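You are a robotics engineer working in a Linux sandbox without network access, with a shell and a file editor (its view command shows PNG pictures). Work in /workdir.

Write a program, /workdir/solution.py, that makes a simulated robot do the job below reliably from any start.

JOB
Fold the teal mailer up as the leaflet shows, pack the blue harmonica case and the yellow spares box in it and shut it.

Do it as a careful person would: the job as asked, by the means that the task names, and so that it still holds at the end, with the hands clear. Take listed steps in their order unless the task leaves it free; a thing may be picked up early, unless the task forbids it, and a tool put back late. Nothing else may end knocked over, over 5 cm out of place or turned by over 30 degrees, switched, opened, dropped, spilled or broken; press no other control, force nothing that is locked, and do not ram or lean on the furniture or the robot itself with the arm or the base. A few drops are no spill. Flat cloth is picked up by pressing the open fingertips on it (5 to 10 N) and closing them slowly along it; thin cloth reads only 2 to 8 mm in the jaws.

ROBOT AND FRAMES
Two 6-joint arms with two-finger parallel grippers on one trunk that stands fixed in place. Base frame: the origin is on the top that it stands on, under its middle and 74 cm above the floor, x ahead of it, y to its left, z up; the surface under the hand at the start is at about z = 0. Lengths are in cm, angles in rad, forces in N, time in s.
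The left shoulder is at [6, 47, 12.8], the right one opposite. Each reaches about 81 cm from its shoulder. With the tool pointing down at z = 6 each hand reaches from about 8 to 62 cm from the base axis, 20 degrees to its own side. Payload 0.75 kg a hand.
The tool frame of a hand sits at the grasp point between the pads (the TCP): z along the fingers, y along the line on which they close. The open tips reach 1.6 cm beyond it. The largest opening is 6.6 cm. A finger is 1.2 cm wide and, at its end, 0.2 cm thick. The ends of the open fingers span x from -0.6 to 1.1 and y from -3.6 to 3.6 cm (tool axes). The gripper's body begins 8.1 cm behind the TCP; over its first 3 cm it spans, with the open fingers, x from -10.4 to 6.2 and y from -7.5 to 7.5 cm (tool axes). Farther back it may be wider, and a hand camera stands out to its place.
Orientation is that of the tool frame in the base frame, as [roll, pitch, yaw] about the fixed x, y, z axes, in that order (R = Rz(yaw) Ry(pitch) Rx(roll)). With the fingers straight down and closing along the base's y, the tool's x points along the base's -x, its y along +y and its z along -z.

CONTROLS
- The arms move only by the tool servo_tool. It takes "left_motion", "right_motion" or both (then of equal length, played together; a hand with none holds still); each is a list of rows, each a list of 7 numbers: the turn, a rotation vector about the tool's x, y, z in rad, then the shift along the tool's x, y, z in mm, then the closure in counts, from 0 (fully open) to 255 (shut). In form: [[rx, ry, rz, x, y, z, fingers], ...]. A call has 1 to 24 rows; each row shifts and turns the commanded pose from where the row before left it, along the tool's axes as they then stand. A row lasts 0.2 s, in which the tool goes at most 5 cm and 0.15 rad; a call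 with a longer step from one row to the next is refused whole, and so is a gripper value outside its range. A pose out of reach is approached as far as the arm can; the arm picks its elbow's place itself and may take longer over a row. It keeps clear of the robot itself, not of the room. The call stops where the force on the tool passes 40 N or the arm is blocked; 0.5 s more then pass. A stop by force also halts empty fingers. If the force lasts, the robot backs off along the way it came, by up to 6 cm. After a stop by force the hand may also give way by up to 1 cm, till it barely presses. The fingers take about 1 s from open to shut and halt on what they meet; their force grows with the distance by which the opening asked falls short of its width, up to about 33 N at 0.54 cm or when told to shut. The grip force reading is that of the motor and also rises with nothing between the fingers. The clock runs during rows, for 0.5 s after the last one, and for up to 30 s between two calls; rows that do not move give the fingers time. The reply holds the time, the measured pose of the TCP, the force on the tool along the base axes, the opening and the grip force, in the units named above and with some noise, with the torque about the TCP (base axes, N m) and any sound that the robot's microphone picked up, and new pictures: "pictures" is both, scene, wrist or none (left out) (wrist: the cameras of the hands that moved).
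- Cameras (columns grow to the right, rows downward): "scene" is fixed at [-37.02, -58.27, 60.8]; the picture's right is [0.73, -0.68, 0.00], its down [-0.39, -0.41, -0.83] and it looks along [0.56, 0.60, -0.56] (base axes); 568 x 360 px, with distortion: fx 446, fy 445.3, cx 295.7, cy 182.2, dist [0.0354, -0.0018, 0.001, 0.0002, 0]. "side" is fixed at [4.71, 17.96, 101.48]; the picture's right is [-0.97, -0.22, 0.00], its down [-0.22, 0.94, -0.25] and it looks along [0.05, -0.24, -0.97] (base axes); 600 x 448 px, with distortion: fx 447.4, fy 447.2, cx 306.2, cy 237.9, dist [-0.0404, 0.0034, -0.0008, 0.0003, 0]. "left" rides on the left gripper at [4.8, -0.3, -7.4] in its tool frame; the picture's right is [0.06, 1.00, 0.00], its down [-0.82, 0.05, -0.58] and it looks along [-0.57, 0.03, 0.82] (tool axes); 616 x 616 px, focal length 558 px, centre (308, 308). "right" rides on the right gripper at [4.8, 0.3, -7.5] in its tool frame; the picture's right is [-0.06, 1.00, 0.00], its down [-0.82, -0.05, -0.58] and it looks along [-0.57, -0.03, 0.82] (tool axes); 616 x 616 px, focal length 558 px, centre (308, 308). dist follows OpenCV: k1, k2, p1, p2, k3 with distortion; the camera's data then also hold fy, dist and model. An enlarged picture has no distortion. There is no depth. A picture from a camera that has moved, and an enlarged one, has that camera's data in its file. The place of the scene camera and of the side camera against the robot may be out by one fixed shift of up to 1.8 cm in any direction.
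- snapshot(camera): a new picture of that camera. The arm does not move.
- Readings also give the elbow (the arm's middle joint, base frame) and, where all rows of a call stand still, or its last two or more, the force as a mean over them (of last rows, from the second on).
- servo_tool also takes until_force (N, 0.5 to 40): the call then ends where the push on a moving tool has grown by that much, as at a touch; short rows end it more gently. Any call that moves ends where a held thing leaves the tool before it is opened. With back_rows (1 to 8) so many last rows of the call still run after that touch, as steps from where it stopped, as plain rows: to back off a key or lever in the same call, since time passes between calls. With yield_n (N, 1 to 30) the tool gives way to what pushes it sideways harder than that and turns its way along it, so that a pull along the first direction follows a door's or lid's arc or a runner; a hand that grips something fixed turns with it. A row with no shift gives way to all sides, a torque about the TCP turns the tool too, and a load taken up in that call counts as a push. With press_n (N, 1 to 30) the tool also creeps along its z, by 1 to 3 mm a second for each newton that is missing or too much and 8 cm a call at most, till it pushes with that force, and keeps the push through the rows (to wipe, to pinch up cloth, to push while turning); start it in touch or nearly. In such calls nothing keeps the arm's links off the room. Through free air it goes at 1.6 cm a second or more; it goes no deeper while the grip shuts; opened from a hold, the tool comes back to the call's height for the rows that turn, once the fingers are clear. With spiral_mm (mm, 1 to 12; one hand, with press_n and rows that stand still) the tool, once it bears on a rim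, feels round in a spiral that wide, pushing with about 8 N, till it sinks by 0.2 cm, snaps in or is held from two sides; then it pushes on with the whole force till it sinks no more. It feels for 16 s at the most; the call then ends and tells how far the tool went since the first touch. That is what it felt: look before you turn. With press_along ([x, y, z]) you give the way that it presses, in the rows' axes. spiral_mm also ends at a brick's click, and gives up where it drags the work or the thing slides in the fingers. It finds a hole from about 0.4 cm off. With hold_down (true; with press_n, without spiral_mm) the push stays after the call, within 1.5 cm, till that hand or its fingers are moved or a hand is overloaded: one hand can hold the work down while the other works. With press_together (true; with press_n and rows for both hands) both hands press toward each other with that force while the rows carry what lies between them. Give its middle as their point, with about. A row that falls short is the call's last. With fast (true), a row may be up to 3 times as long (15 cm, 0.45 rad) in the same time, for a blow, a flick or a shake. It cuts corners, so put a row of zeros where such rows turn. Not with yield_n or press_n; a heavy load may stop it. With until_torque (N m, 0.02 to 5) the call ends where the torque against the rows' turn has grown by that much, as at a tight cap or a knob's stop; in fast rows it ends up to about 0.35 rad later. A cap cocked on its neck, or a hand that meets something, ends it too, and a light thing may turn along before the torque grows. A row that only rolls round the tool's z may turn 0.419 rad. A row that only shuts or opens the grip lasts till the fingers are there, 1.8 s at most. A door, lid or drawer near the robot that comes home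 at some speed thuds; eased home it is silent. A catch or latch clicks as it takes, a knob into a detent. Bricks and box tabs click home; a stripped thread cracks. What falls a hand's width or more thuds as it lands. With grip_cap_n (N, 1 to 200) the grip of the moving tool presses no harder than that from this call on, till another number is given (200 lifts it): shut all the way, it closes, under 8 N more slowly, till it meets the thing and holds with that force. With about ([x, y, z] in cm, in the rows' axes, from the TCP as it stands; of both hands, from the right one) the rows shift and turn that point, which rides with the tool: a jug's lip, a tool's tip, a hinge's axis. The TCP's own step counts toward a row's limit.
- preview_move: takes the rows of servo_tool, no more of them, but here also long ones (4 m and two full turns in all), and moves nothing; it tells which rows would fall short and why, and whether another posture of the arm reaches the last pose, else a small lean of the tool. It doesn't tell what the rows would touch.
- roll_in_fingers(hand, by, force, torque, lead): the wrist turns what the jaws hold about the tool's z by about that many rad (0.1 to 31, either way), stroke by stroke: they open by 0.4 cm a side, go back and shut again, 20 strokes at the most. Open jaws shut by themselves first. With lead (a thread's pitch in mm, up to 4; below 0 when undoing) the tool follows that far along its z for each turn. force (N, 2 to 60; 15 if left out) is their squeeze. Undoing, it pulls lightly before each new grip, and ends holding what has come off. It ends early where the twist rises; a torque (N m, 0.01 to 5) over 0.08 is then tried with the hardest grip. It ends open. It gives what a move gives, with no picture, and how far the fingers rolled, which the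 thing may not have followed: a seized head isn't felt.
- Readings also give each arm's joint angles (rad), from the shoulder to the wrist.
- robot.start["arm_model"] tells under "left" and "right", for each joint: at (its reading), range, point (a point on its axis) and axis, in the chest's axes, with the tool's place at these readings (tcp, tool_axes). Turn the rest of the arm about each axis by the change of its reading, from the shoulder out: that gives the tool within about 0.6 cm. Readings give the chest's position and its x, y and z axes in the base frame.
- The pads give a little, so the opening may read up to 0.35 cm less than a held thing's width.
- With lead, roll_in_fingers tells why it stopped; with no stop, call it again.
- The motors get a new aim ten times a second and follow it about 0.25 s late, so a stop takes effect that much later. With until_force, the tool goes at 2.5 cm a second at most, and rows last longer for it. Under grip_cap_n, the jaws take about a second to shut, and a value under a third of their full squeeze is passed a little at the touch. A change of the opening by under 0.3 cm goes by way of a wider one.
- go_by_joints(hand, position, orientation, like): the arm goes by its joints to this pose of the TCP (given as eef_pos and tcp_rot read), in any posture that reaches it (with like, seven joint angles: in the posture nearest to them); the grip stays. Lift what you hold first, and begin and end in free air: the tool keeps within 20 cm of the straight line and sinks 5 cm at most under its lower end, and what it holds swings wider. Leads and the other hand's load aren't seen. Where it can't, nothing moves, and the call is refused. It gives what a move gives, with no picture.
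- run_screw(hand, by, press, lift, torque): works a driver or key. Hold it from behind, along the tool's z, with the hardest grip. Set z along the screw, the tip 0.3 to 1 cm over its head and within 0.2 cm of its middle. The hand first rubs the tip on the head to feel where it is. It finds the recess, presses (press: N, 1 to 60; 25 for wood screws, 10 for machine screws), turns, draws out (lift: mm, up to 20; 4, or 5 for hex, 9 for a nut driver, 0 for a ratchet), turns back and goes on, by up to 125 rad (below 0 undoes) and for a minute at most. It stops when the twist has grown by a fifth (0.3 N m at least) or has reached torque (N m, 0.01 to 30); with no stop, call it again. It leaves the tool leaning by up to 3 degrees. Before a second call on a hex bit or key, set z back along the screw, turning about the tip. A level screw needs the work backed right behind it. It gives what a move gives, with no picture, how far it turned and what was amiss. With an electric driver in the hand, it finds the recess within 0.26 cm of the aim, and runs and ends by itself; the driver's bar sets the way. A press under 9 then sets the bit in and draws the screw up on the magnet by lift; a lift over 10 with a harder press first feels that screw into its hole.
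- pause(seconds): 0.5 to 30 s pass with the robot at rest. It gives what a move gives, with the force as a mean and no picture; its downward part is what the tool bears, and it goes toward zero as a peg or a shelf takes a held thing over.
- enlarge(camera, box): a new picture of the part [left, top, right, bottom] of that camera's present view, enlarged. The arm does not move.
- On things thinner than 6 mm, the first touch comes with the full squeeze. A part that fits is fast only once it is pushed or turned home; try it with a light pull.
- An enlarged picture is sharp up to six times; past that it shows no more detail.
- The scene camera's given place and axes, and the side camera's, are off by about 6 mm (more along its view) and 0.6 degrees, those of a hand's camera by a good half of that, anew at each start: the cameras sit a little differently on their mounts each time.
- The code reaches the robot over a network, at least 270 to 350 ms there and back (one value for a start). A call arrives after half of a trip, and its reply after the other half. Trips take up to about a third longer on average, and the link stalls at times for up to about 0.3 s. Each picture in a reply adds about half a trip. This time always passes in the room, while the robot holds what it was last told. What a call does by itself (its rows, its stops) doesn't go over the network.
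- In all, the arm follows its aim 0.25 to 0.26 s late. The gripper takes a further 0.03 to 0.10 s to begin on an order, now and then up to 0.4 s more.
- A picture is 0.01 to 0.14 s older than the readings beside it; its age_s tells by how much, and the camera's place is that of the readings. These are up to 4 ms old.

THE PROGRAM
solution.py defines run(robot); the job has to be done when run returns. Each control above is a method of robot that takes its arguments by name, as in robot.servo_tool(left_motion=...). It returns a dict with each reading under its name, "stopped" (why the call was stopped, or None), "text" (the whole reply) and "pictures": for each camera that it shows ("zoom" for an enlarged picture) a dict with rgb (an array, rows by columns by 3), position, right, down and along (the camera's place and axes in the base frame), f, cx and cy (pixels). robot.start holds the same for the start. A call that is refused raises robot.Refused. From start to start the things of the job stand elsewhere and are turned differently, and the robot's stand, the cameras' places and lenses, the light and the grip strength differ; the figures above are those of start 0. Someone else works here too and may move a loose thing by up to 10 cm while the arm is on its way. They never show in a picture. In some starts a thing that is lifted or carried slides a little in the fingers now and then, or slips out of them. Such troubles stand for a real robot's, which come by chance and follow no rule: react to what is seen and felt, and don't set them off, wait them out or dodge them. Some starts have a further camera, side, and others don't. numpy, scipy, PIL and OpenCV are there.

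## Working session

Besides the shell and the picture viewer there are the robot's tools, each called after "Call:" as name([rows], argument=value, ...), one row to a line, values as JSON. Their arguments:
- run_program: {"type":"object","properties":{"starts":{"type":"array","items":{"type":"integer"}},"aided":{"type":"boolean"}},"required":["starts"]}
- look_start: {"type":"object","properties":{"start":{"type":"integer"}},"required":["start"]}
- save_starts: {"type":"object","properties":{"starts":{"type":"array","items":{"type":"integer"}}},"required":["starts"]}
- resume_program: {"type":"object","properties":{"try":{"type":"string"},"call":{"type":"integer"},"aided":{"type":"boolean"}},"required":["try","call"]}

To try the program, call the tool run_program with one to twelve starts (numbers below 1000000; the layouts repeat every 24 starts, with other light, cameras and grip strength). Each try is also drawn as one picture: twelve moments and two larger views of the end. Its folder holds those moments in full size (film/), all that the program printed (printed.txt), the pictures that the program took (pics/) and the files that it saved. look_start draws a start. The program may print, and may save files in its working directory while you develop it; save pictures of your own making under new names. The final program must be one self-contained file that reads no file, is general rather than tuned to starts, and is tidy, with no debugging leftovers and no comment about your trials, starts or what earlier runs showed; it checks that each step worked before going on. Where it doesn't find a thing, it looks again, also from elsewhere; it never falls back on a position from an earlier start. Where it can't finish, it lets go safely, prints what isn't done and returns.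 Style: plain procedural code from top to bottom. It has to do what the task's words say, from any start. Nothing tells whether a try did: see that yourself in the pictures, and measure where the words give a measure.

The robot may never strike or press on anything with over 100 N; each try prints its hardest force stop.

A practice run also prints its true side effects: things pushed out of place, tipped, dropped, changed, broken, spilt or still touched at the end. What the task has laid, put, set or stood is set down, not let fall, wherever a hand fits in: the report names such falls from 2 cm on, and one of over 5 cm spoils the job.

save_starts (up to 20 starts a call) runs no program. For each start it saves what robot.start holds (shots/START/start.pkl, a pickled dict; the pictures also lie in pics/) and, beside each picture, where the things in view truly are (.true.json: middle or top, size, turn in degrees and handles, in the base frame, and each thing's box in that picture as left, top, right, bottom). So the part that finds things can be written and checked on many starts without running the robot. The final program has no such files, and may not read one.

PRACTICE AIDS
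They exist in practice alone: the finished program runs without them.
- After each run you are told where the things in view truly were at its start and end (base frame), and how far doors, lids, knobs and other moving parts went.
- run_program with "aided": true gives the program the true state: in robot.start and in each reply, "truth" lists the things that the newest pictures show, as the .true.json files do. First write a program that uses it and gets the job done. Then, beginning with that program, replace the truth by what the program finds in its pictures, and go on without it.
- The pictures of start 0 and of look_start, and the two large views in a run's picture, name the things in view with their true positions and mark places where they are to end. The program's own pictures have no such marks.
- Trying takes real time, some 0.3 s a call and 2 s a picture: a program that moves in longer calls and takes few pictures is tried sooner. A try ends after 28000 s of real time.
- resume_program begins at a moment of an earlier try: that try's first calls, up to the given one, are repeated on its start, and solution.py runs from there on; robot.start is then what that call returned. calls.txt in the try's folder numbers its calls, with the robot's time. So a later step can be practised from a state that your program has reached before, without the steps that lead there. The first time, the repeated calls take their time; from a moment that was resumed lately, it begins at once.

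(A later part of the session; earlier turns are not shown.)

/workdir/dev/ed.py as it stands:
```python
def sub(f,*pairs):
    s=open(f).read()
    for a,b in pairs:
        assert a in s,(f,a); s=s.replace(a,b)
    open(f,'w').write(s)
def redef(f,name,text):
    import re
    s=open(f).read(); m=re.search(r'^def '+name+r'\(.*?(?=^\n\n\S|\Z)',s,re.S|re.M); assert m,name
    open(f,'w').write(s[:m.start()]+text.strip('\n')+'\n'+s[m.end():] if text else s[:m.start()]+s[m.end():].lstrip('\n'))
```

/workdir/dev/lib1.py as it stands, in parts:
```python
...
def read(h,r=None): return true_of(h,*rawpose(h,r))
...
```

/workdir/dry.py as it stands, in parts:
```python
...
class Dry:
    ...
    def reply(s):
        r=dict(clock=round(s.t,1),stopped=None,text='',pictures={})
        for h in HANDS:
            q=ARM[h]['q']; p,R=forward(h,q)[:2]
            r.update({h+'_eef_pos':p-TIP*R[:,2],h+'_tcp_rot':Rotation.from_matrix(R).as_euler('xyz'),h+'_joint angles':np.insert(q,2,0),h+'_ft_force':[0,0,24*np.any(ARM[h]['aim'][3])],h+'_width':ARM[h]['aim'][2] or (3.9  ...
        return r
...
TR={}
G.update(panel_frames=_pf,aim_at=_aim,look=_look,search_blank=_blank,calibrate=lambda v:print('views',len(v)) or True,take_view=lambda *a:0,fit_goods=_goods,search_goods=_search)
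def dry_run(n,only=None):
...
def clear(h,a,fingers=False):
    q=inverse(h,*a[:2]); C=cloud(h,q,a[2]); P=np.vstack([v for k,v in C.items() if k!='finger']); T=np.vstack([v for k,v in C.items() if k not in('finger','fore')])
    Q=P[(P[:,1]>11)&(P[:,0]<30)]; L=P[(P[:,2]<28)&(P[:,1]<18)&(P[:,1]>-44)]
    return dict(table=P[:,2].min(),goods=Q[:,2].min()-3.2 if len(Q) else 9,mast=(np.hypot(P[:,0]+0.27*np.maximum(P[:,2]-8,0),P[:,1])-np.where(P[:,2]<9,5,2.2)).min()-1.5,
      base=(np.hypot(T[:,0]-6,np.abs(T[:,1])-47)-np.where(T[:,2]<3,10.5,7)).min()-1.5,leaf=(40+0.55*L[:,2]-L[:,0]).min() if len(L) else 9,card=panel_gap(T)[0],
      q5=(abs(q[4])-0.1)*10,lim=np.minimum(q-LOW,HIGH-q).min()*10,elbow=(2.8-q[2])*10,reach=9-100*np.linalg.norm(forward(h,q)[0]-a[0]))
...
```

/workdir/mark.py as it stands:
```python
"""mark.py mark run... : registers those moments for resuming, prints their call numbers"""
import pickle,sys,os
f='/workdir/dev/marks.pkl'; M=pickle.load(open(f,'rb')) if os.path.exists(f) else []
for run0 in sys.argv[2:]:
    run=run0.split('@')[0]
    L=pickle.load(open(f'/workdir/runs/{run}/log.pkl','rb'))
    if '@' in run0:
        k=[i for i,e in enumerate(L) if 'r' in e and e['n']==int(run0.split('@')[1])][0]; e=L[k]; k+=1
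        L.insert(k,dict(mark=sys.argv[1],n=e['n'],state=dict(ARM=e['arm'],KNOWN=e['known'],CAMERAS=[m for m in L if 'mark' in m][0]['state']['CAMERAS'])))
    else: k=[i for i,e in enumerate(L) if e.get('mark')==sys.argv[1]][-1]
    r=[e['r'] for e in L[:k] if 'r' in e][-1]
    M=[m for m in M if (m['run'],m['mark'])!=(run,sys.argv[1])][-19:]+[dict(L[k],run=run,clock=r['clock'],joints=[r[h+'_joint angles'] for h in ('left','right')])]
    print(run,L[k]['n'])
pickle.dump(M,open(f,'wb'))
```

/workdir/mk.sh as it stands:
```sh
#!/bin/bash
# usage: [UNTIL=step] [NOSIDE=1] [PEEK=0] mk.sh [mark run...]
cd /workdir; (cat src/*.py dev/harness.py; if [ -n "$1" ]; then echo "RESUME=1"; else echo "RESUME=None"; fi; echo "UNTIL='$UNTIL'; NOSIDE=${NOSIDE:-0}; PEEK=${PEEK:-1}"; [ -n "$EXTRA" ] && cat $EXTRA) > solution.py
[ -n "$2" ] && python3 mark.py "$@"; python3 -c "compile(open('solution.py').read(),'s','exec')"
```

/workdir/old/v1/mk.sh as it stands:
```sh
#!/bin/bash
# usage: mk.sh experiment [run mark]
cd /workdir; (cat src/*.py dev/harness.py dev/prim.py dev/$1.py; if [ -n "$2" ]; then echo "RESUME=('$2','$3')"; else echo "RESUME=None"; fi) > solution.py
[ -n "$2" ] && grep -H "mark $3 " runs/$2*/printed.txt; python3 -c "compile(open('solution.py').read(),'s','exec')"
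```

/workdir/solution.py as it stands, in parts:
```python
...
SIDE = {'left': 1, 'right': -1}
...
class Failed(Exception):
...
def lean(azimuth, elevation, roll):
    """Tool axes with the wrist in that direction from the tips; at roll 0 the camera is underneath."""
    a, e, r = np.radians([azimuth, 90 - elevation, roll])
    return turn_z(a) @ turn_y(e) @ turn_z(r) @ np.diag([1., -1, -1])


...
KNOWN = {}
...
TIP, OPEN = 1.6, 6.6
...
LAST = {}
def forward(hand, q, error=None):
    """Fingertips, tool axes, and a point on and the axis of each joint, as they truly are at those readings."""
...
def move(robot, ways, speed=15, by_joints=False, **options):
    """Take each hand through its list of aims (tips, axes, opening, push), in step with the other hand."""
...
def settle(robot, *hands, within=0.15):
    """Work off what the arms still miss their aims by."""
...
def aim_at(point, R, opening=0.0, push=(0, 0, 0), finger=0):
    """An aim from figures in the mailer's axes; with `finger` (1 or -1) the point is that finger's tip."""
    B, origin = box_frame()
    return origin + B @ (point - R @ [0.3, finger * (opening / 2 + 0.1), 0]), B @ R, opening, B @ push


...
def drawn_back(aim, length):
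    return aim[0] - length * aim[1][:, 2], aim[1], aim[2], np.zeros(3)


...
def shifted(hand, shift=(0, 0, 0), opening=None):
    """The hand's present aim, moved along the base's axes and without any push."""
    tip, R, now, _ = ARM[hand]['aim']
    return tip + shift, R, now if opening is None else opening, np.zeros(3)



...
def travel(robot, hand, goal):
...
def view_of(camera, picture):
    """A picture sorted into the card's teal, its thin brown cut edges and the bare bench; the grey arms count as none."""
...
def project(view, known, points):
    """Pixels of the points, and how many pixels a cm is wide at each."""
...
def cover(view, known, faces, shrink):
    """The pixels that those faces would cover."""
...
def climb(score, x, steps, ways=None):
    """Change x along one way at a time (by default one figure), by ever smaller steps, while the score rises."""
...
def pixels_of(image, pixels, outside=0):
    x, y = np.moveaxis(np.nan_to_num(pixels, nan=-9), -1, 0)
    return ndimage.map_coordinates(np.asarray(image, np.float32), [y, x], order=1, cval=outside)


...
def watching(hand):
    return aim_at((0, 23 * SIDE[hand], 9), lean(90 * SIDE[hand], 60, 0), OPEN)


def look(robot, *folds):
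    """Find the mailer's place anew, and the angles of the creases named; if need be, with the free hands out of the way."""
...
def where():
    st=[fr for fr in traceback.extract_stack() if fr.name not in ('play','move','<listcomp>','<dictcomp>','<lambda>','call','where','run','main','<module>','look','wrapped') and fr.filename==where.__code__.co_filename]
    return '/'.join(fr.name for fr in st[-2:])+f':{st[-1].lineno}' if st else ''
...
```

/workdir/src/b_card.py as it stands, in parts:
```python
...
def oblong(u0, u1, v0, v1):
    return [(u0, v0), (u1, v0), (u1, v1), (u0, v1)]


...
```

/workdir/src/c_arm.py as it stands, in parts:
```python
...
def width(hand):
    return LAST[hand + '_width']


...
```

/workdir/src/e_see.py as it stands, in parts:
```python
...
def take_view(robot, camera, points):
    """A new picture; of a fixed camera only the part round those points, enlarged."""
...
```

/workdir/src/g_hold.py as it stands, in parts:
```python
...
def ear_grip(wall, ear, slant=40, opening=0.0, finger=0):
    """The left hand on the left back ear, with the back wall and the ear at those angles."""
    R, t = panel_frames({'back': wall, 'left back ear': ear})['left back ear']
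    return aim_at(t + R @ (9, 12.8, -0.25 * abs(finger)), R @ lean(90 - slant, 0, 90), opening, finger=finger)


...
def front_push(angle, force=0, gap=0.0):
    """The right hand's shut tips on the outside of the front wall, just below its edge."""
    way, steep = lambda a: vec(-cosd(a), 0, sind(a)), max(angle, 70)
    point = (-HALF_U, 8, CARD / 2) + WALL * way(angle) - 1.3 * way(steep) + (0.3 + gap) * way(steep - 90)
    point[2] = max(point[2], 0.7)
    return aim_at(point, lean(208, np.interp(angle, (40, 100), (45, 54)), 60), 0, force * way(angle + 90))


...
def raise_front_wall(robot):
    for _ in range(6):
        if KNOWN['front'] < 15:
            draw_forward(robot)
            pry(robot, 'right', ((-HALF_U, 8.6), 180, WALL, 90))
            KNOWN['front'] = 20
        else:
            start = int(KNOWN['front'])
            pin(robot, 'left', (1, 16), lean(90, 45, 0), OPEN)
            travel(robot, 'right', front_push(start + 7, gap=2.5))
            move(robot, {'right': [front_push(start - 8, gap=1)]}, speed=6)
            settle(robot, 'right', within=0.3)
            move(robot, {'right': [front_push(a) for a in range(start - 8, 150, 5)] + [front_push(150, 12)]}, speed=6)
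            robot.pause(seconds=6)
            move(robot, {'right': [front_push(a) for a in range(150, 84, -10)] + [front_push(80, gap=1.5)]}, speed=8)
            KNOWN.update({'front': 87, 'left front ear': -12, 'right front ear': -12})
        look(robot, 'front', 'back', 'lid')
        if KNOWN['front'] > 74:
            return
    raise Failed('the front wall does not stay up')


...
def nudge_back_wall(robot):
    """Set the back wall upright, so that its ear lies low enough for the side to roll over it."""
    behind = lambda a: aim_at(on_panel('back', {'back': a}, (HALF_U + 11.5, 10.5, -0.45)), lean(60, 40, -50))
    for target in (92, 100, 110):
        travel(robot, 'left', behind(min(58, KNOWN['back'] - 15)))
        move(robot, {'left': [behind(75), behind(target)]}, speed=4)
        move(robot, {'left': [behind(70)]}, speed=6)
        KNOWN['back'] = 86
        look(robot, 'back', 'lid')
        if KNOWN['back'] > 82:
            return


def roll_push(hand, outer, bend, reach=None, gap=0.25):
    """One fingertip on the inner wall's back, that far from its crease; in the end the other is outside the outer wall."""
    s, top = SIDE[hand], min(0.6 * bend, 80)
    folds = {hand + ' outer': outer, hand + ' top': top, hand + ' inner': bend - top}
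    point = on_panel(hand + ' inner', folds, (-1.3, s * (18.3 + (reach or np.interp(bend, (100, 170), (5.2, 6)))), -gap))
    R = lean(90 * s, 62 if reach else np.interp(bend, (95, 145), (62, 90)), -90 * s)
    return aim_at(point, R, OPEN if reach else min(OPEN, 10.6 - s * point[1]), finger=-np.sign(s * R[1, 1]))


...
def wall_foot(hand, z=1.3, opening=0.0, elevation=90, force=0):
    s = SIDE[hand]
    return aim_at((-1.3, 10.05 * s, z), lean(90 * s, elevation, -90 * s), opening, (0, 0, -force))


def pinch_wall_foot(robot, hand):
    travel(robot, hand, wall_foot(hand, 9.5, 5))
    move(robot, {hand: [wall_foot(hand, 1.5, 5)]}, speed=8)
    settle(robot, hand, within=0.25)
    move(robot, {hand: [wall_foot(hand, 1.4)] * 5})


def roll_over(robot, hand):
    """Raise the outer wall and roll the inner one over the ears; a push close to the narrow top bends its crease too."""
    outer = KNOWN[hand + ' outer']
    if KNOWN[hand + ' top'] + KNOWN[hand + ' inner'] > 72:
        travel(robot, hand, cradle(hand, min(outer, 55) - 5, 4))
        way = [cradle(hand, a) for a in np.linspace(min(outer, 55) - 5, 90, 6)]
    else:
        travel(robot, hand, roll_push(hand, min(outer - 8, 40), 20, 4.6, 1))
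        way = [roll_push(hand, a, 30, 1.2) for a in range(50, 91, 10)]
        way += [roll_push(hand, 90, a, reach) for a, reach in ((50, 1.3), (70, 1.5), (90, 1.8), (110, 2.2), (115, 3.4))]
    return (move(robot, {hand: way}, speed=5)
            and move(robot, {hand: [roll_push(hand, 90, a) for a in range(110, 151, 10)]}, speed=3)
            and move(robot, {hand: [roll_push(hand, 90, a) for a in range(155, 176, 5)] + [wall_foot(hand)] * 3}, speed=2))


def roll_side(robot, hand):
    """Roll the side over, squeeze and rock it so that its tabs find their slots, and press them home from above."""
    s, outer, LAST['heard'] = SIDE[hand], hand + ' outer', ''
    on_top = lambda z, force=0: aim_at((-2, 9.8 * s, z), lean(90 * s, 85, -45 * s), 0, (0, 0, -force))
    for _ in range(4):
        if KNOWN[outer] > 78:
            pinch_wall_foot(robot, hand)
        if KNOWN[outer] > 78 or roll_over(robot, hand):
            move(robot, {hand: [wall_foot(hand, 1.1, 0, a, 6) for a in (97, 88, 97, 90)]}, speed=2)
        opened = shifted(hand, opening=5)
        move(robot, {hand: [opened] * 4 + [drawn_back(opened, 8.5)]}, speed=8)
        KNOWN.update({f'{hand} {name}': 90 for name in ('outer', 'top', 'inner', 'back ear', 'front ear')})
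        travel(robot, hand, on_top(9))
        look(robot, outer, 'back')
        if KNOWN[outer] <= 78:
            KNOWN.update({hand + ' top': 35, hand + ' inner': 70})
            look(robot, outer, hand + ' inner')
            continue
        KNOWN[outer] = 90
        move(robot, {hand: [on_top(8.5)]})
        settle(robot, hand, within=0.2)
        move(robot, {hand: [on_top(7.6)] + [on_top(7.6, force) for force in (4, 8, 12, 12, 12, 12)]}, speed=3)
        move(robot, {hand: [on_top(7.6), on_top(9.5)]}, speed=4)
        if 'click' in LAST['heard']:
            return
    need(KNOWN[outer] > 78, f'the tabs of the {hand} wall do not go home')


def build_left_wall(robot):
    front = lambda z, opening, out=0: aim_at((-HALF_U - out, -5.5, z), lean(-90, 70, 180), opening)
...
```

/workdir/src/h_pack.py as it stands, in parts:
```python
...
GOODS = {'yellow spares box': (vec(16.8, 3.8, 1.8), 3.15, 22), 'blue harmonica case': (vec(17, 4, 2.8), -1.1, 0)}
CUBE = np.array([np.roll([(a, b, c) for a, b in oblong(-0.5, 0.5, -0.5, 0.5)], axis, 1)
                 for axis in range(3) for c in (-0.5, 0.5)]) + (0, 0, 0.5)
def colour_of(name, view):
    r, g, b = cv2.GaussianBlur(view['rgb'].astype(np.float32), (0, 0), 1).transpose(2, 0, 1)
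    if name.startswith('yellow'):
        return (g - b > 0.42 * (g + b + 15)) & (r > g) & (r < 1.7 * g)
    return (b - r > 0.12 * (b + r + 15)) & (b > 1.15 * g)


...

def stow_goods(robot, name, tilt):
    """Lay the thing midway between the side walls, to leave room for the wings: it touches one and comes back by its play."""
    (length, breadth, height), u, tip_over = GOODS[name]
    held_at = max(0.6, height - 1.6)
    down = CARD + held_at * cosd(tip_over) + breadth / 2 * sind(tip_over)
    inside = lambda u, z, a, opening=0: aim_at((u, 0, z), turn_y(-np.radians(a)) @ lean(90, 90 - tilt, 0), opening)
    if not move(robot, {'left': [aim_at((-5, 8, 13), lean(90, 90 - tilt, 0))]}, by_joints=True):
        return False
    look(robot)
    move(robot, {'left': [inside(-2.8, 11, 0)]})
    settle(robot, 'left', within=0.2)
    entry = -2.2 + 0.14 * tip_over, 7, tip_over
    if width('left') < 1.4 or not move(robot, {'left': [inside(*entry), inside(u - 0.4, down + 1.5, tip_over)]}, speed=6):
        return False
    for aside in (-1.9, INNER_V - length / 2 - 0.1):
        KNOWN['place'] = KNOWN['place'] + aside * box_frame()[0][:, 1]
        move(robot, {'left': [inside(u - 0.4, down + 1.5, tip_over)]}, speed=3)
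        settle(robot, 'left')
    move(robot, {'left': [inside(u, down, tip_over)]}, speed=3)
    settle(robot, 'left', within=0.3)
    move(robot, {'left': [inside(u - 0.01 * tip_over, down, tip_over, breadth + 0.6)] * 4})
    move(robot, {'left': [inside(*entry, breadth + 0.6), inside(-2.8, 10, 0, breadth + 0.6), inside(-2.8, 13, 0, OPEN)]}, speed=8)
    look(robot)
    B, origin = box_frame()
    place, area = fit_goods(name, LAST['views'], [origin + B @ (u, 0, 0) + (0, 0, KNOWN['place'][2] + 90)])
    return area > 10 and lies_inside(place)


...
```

View /workdir/v/a.png

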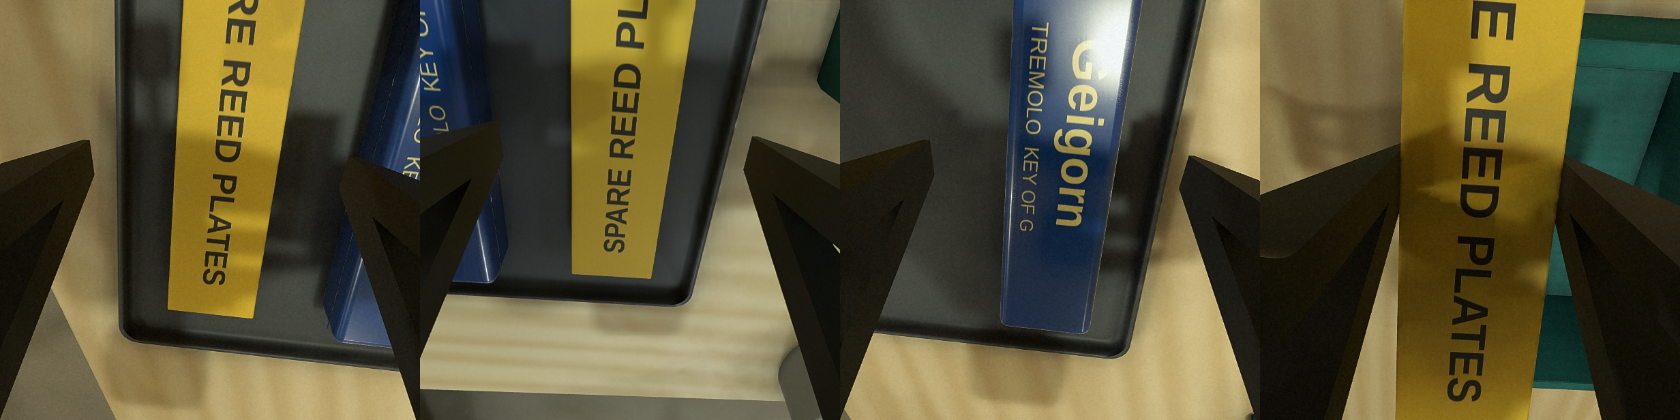

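```bash
cd /workdir && cat > /tmp/s.py <<'E'
exec(open('dev/ed.py').read())
sub('src/g_hold.py',
("front_push(150, 12)","front_push(150, 7)"),
("OPEN if reach else min(OPEN, 10.6 - s * point[1]), finger","opening, finger"),
("    return aim_at(point, R, opening, finger=-np.sign(s * R[1, 1]))","    opening = np.interp(outer, (40, 80), (0, OPEN)) if reach else min(OPEN, 10.6 - s * point[1])\n    return aim_at(point, R, opening, finger=-np.sign(s * R[1, 1]))"),
("""        travel(robot, hand, roll_push(hand, min(outer - 8, 40), 20, 4.6, 1))
        way = [roll_push(hand, a, 30, 1.2) for a in range(50, 91, 10)]
""","""        travel(robot, hand, roll_push(hand, 12, 0, 8.5))
        way = [roll_push(hand, 22, 10, 3)] + [roll_push(hand, a, 30, 1.2) for a in range(40, 91, 10)]
"""),
("        look(robot, 'back', 'lid')\n        if KNOWN['back'] > 82","        look(robot, 'back', 'lid', 'left outer')\n        if KNOWN['back'] > 82"))
redef('src/g_hold.py','roll_side','''
def roll_side(robot, hand):
    """Roll the side over, squeeze and rock it so that its tabs click into their slots, and press them home from above."""
    s, outer, LAST['heard'] = SIDE[hand], hand + ' outer', ''
    on_top = lambda z, force=0: aim_at((-2, 9.8 * s, z), lean(90 * s, 85, -45 * s), 0, (0, 0, -force))
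    for _ in range(4):
        if KNOWN[outer] > 78:
            pinch_wall_foot(robot, hand)
        if KNOWN[outer] > 78 or roll_over(robot, hand):
            move(robot, {hand: [wall_foot(hand, 1.1, 0, a, 6) for a in (97, 88, 97, 90)]}, speed=2)
        opened = shifted(hand, opening=5)
        move(robot, {hand: [opened] * 4 + [drawn_back(opened, 8.5)]}, speed=8)
        if 'click' not in LAST['heard']:
            KNOWN.update({outer: 70, hand + ' top': 50, hand + ' inner': 70})
            travel(robot, hand, drawn_back(watching(hand), 8))
            look(robot, outer, hand + ' top', hand + ' inner')
            if KNOWN[outer] <= 78:
                continue
        KNOWN.update({f'{hand} {name}': 90 for name in ('outer', 'top', 'inner', 'back ear', 'front ear')})
        travel(robot, hand, on_top(9))
        look(robot, 'back')
        move(robot, {hand: [on_top(8.5)]})
        settle(robot, hand, within=0.2)
        move(robot, {hand: [on_top(7.6)] + [on_top(7.6, force) for force in (4, 8, 12, 12, 12, 12)]}, speed=3)
        move(robot, {hand: [on_top(7.6), on_top(9.5)]}, speed=4)
        if 'click' in LAST['heard']:
            return
    raise Failed(f'the tabs of the {hand} wall do not go home')
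''')
sub('src/h_pack.py',
("def stow_goods(robot, name, tilt):",'''def seat_in_fingers(name, view, tilt):
    """The tool's tilt on the held thing and how far that is off centre, from the hand's camera: it may have slipped."""
    size, (tip, R) = GOODS[name][0], forward('left', view['q'])[:2]
    votes = np.where(colour_of(name, view), 1, -0.2 - 0.8 * (view['teal'] | view['bare']))

    def score(x):
        corners = CUBE * size + x[1:] - (0, 0, max(0.6, size[2] - 1.6))
        corners[..., 0] = np.minimum(corners[..., 0], 5)
        faces = tip + 0.3 * R[:, 0] + corners @ lean(0, 90 - tilt - 8 * x[0], 0) @ R.T
        return np.sum(votes * cover(view, KNOWN, list(faces), 1)) - 100 * x @ x

    x = climb(score, np.zeros(4), (1, 0.5, 0.2, 0.1), np.vstack([np.eye(4), (1, 0, 0, 0.3), (1, 0, 0, -0.3)]))[0]
    return np.clip(tilt + 8 * x[0], -20, 22), x[1]


def stow_goods(robot, name, tilt):'''))
E
python3 - < /tmp/s.py; ./mk.sh; cat dev/refit.py | head -30; cat > /tmp/t.py <<'E'
import glob,time
exec(open('solution.py').read())
for d in sorted(glob.glob('runs/060_*')+glob.glob('runs/059_*')):
    L=pickle.load(open(d+'/log.pkl','rb')); k=0; out=d[5:]
    for e in L:
        if e.get('fit')=='fit_card' and 'stow_goods' in e['tag'] and e['aims']['left'][2]==0:
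            name=list(GOODS)[min(k,1)]; k+=1
            KNOWN.clear(); KNOWN.update(e['after'])
            v=[v for v in e['args'][0] if v['camera']=='left'][0]; v=view_of('left',dict(v,rgb=cv2.imdecode(v['rgb'],1)))
            R=e['aims']['left'][1]; tilt=np.degrees(np.arcsin(-R[1,2])); t0=time.time()
            t,s=seat_in_fingers(name,v,tilt); T=e['truth'].get(name); tip,R=forward('left',v['q'])[:2]
            out+=f" | {name[:4]} tilt0 {tilt:.0f} d {t-tilt:.1f} shift {s:.1f}"
            if T is not None and 'place' in e['truth']: out+=f" true {T[4]:.0f} {T[1]+(KNOWN['place']-e['truth']['place'])[1]-(tip+0.3*R[:,0])[1]:.1f}"
    print(out)
E
python3 - < /tmp/t.py
```

```text
"""replays logged fit_card calls with the present vision code"""
exec(open('/workdir/dev/vis.py').read())
SHORT=lambda n:''.join(w[0] for w in n.split()).upper()
def fat(v):
    return view_of(v['camera'],dict(v,rgb=cv2.imdecode(v['rgb'],1)))
def entries(run,kind='fit_card'):
    return [(i,e) for i,e in enumerate(pickle.load(open(f'/workdir/runs/{run}/log.pkl','rb'))) if e.get('fit')==kind]
def refit(e,skip=(),folds=None):
    KNOWN.update(e['before']); views=[fat(v) for v in e['args'][0] if v['camera'] not in skip]; T=e['truth']; t0=time.time()
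    for h in HANDS: ARM[h].update(aim=e['aims'][h],q=inverse(h,*e['aims'][h][:2]))
    folds=e['args'][1] if folds is None else folds
    ok=fit_card(views,folds)
    s=('' if ok else 'BAD ')+f"{time.time()-t0:.1f}s err {KNOWN['place']-T['place']}"
    for n in PANELS:
        if n in folds or n in T and abs(T[n]-KNOWN[n])>8 and not n.endswith(('top','inner')): s+=f" {SHORT(n)}={KNOWN[n]:.0f}/{T.get(n,np.nan):.0f}"
    return s,views
059_start72 | yell tilt0 -0 d 0.0 shift 0.0 true 2 0.3 | blue tilt0 -0 d 0.0 shift -0.3 true 1 0.2
059_start75 | yell tilt0 0 d 0.0 shift -0.1 true 0 0.0 | blue tilt0 -0 d -0.8 shift 0.2 true 1 0.3
059_start76 | yell tilt0 0 d 1.6 shift -0.3 true 0 0.0 | blue tilt0 0 d -1.6 shift -0.5 true 1 -0.7
059_start77 | yell tilt0 0 d 0.0 shift -0.3 true 1 -0.2 | blue tilt0 -0 d -2.4 shift -0.3 true 1 -0.3
059_start78 | yell tilt0 -0 d -0.8 shift -0.2 true 1 -0.2 | blue tilt0 0 d -1.6 shift 0.0 true 1 0.3
059_start81
059_start84 | yell tilt0 0 d 0.0 shift 0.1 true 1 -0.0 | blue tilt0 0 d 0.8 shift -0.7 true 1 0.1
059_start85 | yell tilt0 -0 d -2.4 shift 0.8 true 0 0.3 | blue tilt0 -0 d -1.6 shift -0.1 true 0 0.0
059_start87 | yell tilt0 12 d 0.0 shift 0.1 true 1 0.2 | blue tilt0 -0 d 0.0 shift 0.0 true 1 0.4
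059_start92 | yell tilt0 -0 d 22.0 shift 5.1 true 1 0.1 | blue tilt0 -0 d 0.0 shift 0.5 true 1 0.5
059_start93 | yell tilt0 0 d 0.0 shift -0.3 true 1 -0.2 | blue tilt0 0 d -3.2 shift 0.5 true 1 0.1
059_start94 | yell tilt0 0 d 0.8 shift 0.4 true 0 0.9 | blue tilt0 0 d -1.6 shift 0.3 true 1 0.6
060_start103 | yell tilt0 0 d 0.0 shift -0.1 true 1 0.0 | blue tilt0 0 d 0.8 shift -0.4 true 0 0.3
060_start104 | yell tilt0 -0 d 0.8 shift -0.1 true 1 0.2 | blue tilt0 -0 d 0.0 shift -0.7 true 1 -0.1
060_start106 | yell tilt0 0 d 0.8 shift -0.1 true 0 0.4 | blue tilt0 -0 d 0.8 shift -0.6 true 0 -0.1
060_start107 | yell tilt0 0 d 0.0 shift -0.2 true 1 0.0 | blue tilt0 0 d 0.0 shift -0.2 true 1 -0.1
060_start110 | yell tilt0 0 d 0.0 shift 0.0 true 0 -0.0 | blue tilt0 -0 d 0.0 shift 0.4 true 1 0.9
060_start112 | yell tilt0 -0 d 0.8 shift -0.1 true 1 0.1 | blue tilt0 0 d 1.6 shift -0.4 true 1 0.0
060_start113 | yell tilt0 0 d 1.6 shift -0.7 true 1 -0.1 | blue tilt0 -0 d 0.8 shift -0.6 true 0 0.0
060_start119 | yell tilt0 0 d 0.0 shift -0.2 true 0 0.2 | blue tilt0 -0 d -1.6 shift -0.4 true 0 -0.1
060_start78 | yell tilt0 0 d 0.0 shift -0.3 true 1 -0.3 | blue tilt0 0 d -2.4 shift 0.4 true 0 0.3
060_start81 | yell tilt0 -0 d -17.6 shift 0.2 true 19 0.6 | blue tilt0 0 d 2.4 shift -0.7 true 1 0.1
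060_start97 | yell tilt0 0 d 0.0 shift 0.0 true 1 0.2 | blue tilt0 0 d 0.0 shift -0.4 true 0 -0.1
060_start98 | yell tilt0 -0 d 0.8 shift -0.6 true 0 -0.3 | blue tilt0 -0 d 0.0 shift 0.0 true 1 0.1
```

```bash
cd /workdir && cat > /tmp/u.py <<'E'
import glob
exec(open('solution.py').read())
out=[]
for d in ('runs/059_start92','runs/059_start85','runs/059_start93'):
    L=pickle.load(open(d+'/log.pkl','rb')); k=0
    for e in L:
        if e.get('fit')=='fit_card' and 'stow_goods' in e['tag'] and e['aims']['left'][2]==0:
            name=list(GOODS)[min(k,1)]; k+=1
            v=[v for v in e['args'][0] if v['camera']=='left'][0]; v=dict(v,rgb=cv2.imdecode(v['rgb'],1))
            m=colour_of(name,v); print(v['rgb'][[50,200,400,520],270].tolist())
            out.append(np.vstack([cv2.resize(v['rgb'][...,::-1],(230,230)),cv2.resize(np.dstack([m*255]*3).astype(np.uint8),(230,230))]))
cv2.imwrite('v/a.png',np.hstack(out))
E
python3 - < /tmp/u.py
```

```text
[[21, 19, 11], [18, 15, 7], [41, 42, 33], [151, 122, 53]]
[[8, 25, 46], [4, 18, 36], [224, 227, 231], [94, 101, 110]]
[[40, 38, 28], [28, 26, 18], [83, 59, 17], [126, 95, 26]]
[[13, 28, 47], [12, 31, 58], [127, 126, 112], [59, 64, 67]]
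[[163, 124, 32], [95, 66, 9], [121, 91, 32], [191, 150, 47]]
[[12, 35, 61], [61, 47, 29], [185, 184, 174], [68, 78, 96]]
```

View /workdir/v/a.png

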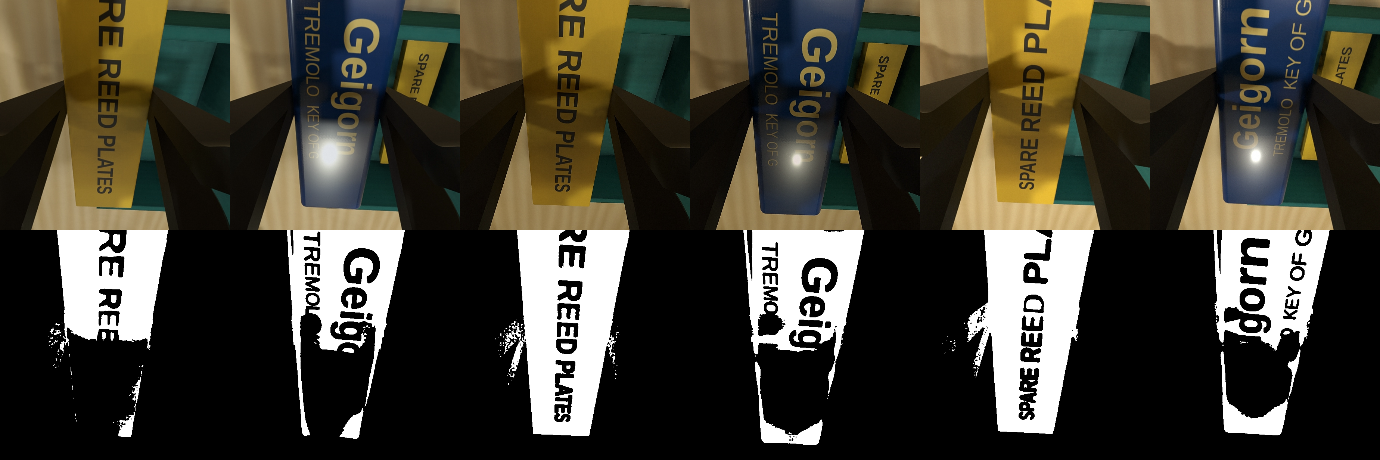

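```bash
cd /workdir && cat > /tmp/s.py <<'E'
exec(open('dev/ed.py').read())
redef('src/h_pack.py','seat_in_fingers','''
def tilt_in_fingers(name, view, tilt):
    """The tool's tilt on the held thing, from its long edges in the hand's camera: it may have turned between the pads."""
    breadth, (tip, R) = GOODS[name][0][1], forward('left', view['q'])[:2]
    r, _, b = cv2.GaussianBlur(np.log(view['rgb'] + 20.), (0, 0), 2.5).transpose(2, 0, 1)
    edges = np.sqrt(np.abs(np.gradient(r - b, axis=1)))
    sides = np.array([[(x, y + s * breadth / 2, z) for x in np.linspace(-6, 3, 30) for s in (1, -1)]
                      for y in np.arange(-0.3, 0.3, 0.04) for z in np.arange(0, 2.4, 0.1)])

    def sharpness(angle):
        pixels = project(view, KNOWN, tip + sides.reshape(-1, 3) @ lean(0, 90 - angle, 0) @ R.T)[0]
        return pixels_of(edges, pixels).reshape(len(sides), -1).mean(axis=1).max()

    seen = max(tilt + np.arange(-36, 37, 1.5), key=sharpness)
    return np.clip(seen, -20, 22) if abs(seen - tilt) > 4 else tilt
''')
E
python3 - < /tmp/s.py; ./mk.sh; sed -i 's/t,s=seat_in_fingers(name,v,tilt)/t,s=tilt_in_fingers(name,v,tilt),0/; s/ shift {s:.1f}//' /tmp/t.py; sed -i "s/^exec(open('solution.py').read())/exec(open('solution.py').read().replace('abs(seen - tilt) > 4','1'))/" /tmp/t.py; python3 - < /tmp/t.py
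```

```text
059_start72 | yell tilt0 -0 d -4.5 true 2 0.3 | blue tilt0 -0 d -1.5 true 1 0.2
059_start75 | yell tilt0 0 d -1.5 true 0 0.0 | blue tilt0 -0 d -9.0 true 1 0.3
059_start76 | yell tilt0 0 d 0.0 true 0 0.0 | blue tilt0 0 d 1.5 true 1 -0.7
059_start77 | yell tilt0 0 d 1.5 true 1 -0.2 | blue tilt0 -0 d -6.0 true 1 -0.3
059_start78 | yell tilt0 -0 d 0.0 true 1 -0.2 | blue tilt0 0 d -1.5 true 1 0.3
059_start81
059_start84 | yell tilt0 0 d -16.5 true 1 -0.0 | blue tilt0 0 d 0.0 true 1 0.1
059_start85 | yell tilt0 -0 d 0.0 true 0 0.3 | blue tilt0 -0 d 0.0 true 0 0.0
059_start87 | yell tilt0 12 d 0.0 true 1 0.2 | blue tilt0 -0 d 4.5 true 1 0.4
059_start92 | yell tilt0 -0 d 0.0 true 1 0.1 | blue tilt0 -0 d -4.5 true 1 0.5
059_start93 | yell tilt0 0 d 0.0 true 1 -0.2 | blue tilt0 0 d -6.0 true 1 0.1
059_start94 | yell tilt0 0 d -1.5 true 0 0.9 | blue tilt0 0 d 1.5 true 1 0.6
060_start103 | yell tilt0 0 d 0.0 true 1 0.0 | blue tilt0 0 d -1.5 true 0 0.3
060_start104 | yell tilt0 -0 d 1.5 true 1 0.2 | blue tilt0 -0 d 0.0 true 1 -0.1
060_start106 | yell tilt0 0 d 0.0 true 0 0.4 | blue tilt0 -0 d -4.5 true 0 -0.1
060_start107 | yell tilt0 0 d 1.5 true 1 0.0 | blue tilt0 0 d -9.0 true 1 -0.1
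060_start110 | yell tilt0 0 d 0.0 true 0 -0.0 | blue tilt0 -0 d 3.0 true 1 0.9
060_start112 | yell tilt0 -0 d 0.0 true 1 0.1 | blue tilt0 0 d -7.5 true 1 0.0
060_start113 | yell tilt0 0 d 0.0 true 1 -0.1 | blue tilt0 -0 d 0.0 true 0 0.0
060_start119 | yell tilt0 0 d 0.0 true 0 0.2 | blue tilt0 -0 d 0.0 true 0 -0.1
060_start78 | yell tilt0 0 d 0.0 true 1 -0.3 | blue tilt0 0 d 6.0 true 0 0.3
060_start81 | yell tilt0 -0 d -18.0 true 19 0.6 | blue tilt0 0 d 1.5 true 1 0.1
060_start97 | yell tilt0 0 d 0.0 true 1 0.2 | blue tilt0 0 d -7.5 true 0 -0.1
060_start98 | yell tilt0 -0 d -3.0 true 0 -0.3 | blue tilt0 -0 d -4.5 true 1 0.1
```

```bash
cd /workdir && cat > /tmp/s.py <<'E'
exec(open('dev/ed.py').read())
redef('src/h_pack.py','tilt_in_fingers','''
def tilt_in_fingers(name, view, tilt):
    """The tool's tilt on the held thing, from its outline in the hand's camera: it may have turned between the pads."""
    (_, breadth, height), (tip, R) = GOODS[name][0], forward('left', view['q'])[:2]
    top = np.array([(*corner, min(height - 0.6, 1.6)) for corner in oblong(-8, 5, -breadth / 2, breadth / 2)])
    coloured = colour_of(name, view)
    votes = np.where(coloured, 1, -0.5) * (coloured.mean(axis=1) > 0.14)[:, None]
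    face = lambda x: tip + (top + (0, *x[1:])) @ lean(0, 90 - tilt - 8 * x[0], 0) @ R.T
    score = lambda x: np.sum(votes * cover(view, KNOWN, [face(x)], 1)) - 100 * x @ x
    turned = 8 * climb(score, np.zeros(3), (1, 0.5, 0.2, 0.1, 0.04), np.vstack([np.eye(3), (1, 0, 0.25), (1, 0, -0.25)]))[0][0]
    return np.clip(tilt + turned, -20, 22) if abs(turned) > 5 else tilt
''')
E
python3 - < /tmp/s.py; ./mk.sh; sed -i "s/abs(seen - tilt) > 4/abs(turned) > 5/" /tmp/t.py; python3 - < /tmp/t.py | sed -E 's/tilt0 -?[0-9]+ //g; s/(true [0-9]+) [-0-9.]+/\1/g'
```

```text
059_start72 | yell d -4.0 true 2 | blue d -2.7 true 1
059_start75 | yell d -0.5 true 0 | blue d -0.5 true 1
059_start76 | yell d 0.0 true 0 | blue d -3.2 true 1
059_start77 | yell d -1.3 true 1 | blue d -3.2 true 1
059_start78 | yell d -1.6 true 1 | blue d -1.4 true 1
059_start81
059_start84 | yell d -8.8 true 1 | blue d -1.8 true 1
059_start85 | yell d -0.8 true 0 | blue d -1.9 true 0
059_start87 | yell d 0.2 true 1 | blue d -0.2 true 1
059_start92 | yell d -1.0 true 1 | blue d 0.5 true 1
059_start93 | yell d -0.8 true 1 | blue d -0.6 true 1
059_start94 | yell d -0.8 true 0 | blue d -3.0 true 1
060_start103 | yell d -1.1 true 1 | blue d -1.3 true 0
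060_start104 | yell d 0.3 true 1 | blue d -2.7 true 1
060_start106 | yell d 1.4 true 0 | blue d -2.6 true 0
060_start107 | yell d -0.6 true 1 | blue d -2.1 true 1
060_start110 | yell d -0.3 true 0 | blue d -3.2 true 1
060_start112 | yell d 0.0 true 1 | blue d 1.9 true 1
060_start113 | yell d -1.1 true 1 | blue d -0.5 true 0
060_start119 | yell d -1.6 true 0 | blue d -3.2 true 0
060_start78 | yell d -1.4 true 1 | blue d -3.5 true 0
060_start81 | yell d -16.8 true 19 | blue d 1.9 true 1
060_start97 | yell d -0.8 true 1 | blue d -0.6 true 0
060_start98 | yell d -2.4 true 0 | blue d -0.2 true 1
```

```bash
cd /workdir && cat > /tmp/s.py <<'E'
exec(open('dev/ed.py').read())
sub('src/h_pack.py',("abs(turned) > 5","abs(turned) > 6"),
("""    look(robot)
    move(robot, {'left': [inside(-2.8, 11, 0)]})""","""    look(robot)
    tilt = tilt_in_fingers(name, take_view(robot, 'left', None), tilt)
    move(robot, {'left': [aim_at((-4, 4, 13), lean(90, 90 - tilt, 0)), inside(-2.8, 11, 0)]})"""),
("""    if width('left') < 1.4 or not move(robot, {'left': [inside(*entry), inside(u - 0.4, down + 1.5, tip_over)]}, speed=6):
""","""    lowering = [inside(*entry)] + [inside(u - 0.4, down + z, tip_over) for z in (1.5, 0.8, 0.3, 1.5)]
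    if width('left') < 1.4 or not move(robot, {'left': lowering}, speed=6):
"""))
E
python3 - < /tmp/s.py; ./mk.sh; sed -i 's/search_goods=_search)/search_goods=_search,tilt_in_fingers=lambda n,v,t:t+float(__import__("os").environ.get("TILT",0)))/; s/r=dict(clock=round(s.t,1),stopped=None/r=dict(heard="click",clock=round(s.t,1),stopped=None/' dry.py; TILT=-20 python3 dry.py 6 pack_goods 2>&1 | sed -n '/mark raise_front/,$p' | cut -c1-200 | head -40;  TILT=22 python3 dry.py 6 pack_goods 2>&1 | grep stow | cut -c1-200 | head -12
```

```text
=== mark raise_front_wall at call 115
t=278 build_left_wall/fold_ears:1019  l card 0.24 block-left wing@18/26; l -jump -0.45 @20/26
t=282 build_left_wall/fold_ears:1021  l card 0.49 block-left wing@7/9; l -jump -0.45 @6/9
=== mark build_left_wall at call 163
t=400 fold_ears/travel:478  r -elbow -2.64 @7/8
t=406 build_right_wall/fold_ears:1019  r -elbow -2.62 @1/25
t=427 pick_up_side/pick_up_flap:869  r -elbow -2.57 @8/8
t=431 pick_up_side/pick_up_flap:872  r -elbow -2.56 @1/14
t=445 build_right_wall/slide:834  l card 0.04 cam-lid@2/3
t=451 roll_over/travel:478  r -elbow -2.76 @32/32; r base 2.05 body@32/32
t=459 roll_side/roll_over:1103  r -elbow -2.74 @1/23; r base 2.68 body@1/23
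=== mark build_right_wall at call 205
207 preview 
t=500 pack_one/stow_goods:1299  l limit 0.01 q5@6/6; l -reach -0.57 @6/6
t=501 stow_goods/settle:336  l limit 0.01 q5@1/2; l -reach -0.57 @1/2
t=503 stow_goods/settle:336  l limit 0.01 q5@1/2; l -reach -0.57 @1/2
t=504 stow_goods/settle:336  l limit 0.01 q5@1/2; l -reach -0.57 @1/2
t=507 pack_one/stow_goods:1303  l limit 0.04 q5@1/12; l -reach -0.11 @1/12; l card 0.02 rail-lid@11/12
t=509 pack_one/stow_goods:1307  l card 0.07 rail-lid@2/4; l limit 0.09 q2@4/4
t=510 pack_one/stow_goods:1307  l card 0.07 rail-lid@1/2
t=512 pack_one/stow_goods:1309  l card 0.01 rail-front@3/3
t=513 pack_one/stow_goods:1311  l card 0.01 rail-lid@1/4
t=516 pack_one/stow_goods:1312  l card 0.08 rail-lid@1/10; l -reach -2.05 @10/10; l limit -0.02 q5@10/10
t=522 pack_one/travel:478  l limit 0.07 q5@1/22; l shelves 2.34 @10/22
224 preview 
t=536 pack_one/stow_goods:1299  l limit 0.01 q5@6/6; l -reach -1.43 @6/6
t=537 stow_goods/settle:336  l limit 0.01 q5@1/2; l -reach -1.43 @1/2
t=538 stow_goods/settle:336  l limit 0.01 q5@1/2; l -reach -1.43 @1/2
t=539 stow_goods/settle:336  l limit 0.01 q5@1/2; l -reach -1.43 @1/2
t=543 pack_one/stow_goods:1303  l limit 0.03 q5@1/11; l -reach -1.17 @1/11; l card 0.31 rail-lid@10/11
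t=544 pack_one/stow_goods:1307  l limit 0.03 q2@4/4; l -reach -1.69 @4/4; l card 0.48 rail-lid@1/4
t=546 stow_goods/settle:336  l limit 0.03 q2@1/2; l -reach -1.69 @1/2; l card 0.83 rail-lid@1/2
t=547 stow_goods/settle:336  l limit 0.03 q2@1/2; l -reach -1.69 @1/2; l card 0.83 rail-lid@1/2
t=548 stow_goods/settle:336  l limit 0.03 q2@1/2; l -reach -1.69 @1/2; l card 0.83 rail-lid@1/2
t=549 pack_one/stow_goods:1307  l limit 0.03 q2@1/2; l -reach -1.28 @1/2; l card 0.62 rail-lid@2/2
t=551 stow_goods/settle:336  l limit 0.04 q2@1/2; l -reach -0.87 @1/2; l card 0.62 rail-lid@1/2
t=552 stow_goods/settle:336  l limit 0.04 q2@1/2; l -reach -0.87 @1/2; l card 0.62 rail-lid@1/2
t=553 stow_goods/settle:336  l limit 0.04 q2@1/2; l -reach -0.87 @1/2; l card 0.62 rail-lid@1/2
t=555 pack_one/stow_goods:1309  l limit 0.01 q2@3/3; l -reach -0.82 @1/3; l card 0.09 rail-lid@3/3
t=556 stow_goods/settle:336  l limit 0.01 q2@1/2; l -reach -0.74 @1/2; l card 0.09 rail-lid@1/2
t=503 pack_one/stow_goods:1303  l card 0.04 rail-lid@9/12
t=505 pack_one/stow_goods:1307  l card 0.04 rail-lid@4/4
t=506 pack_one/stow_goods:1307  l card 0.04 rail-lid@1/2
t=508 pack_one/stow_goods:1309  l card 0.00 rail-front@3/3
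t=509 pack_one/stow_goods:1311  l card 0.05 rail-lid@1/4
t=512 pack_one/stow_goods:1312  l card 0.09 rail-lid@1/10
t=533 pack_one/stow_goods:1303  l card 0.31 rail-lid@10/11
t=535 pack_one/stow_goods:1307  l card 0.39 rail-lid@3/4
t=536 pack_one/stow_goods:1307  l card 0.39 rail-lid@1/2
t=538 pack_one/stow_goods:1309  l card 0.01 rail-lid@3/3
t=539 pack_one/stow_goods:1311  l card 0.01 rail-lid@1/4
t=542 pack_one/stow_goods:1312  l card 0.26 rail-lid@1/8
```

```bash
cd /workdir && sed -i 's/roll_push(hand, 12, 0, 8.5)/roll_push(hand, 13, 0, 7)/' src/g_hold.py && sed -i 's/tilt + turned, -20, 22/tilt + turned, -12, 20/' src/h_pack.py && NOSIDE=1 ./mk.sh && TILT=-12 python3 dry.py 6 pack_goods 2>&1 | sed -n '/mark build_left/,$p' | grep -v "l card" | cut -c1-200 | head -20
```

```text
=== mark build_left_wall at call 163
t=399 fold_ears/travel:478  r -elbow -2.64 @7/8
t=405 build_right_wall/fold_ears:1019  r -elbow -2.62 @1/25
t=427 pick_up_side/pick_up_flap:869  r -elbow -2.57 @8/8
t=431 pick_up_side/pick_up_flap:872  r -elbow -2.56 @1/14
t=450 roll_over/travel:478  r -elbow -2.73 @31/31
t=458 roll_side/roll_over:1103  r -elbow -2.70 @1/21
=== mark build_right_wall at call 205
207 preview 
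221 preview 
=== mark pack_goods at call 233
```

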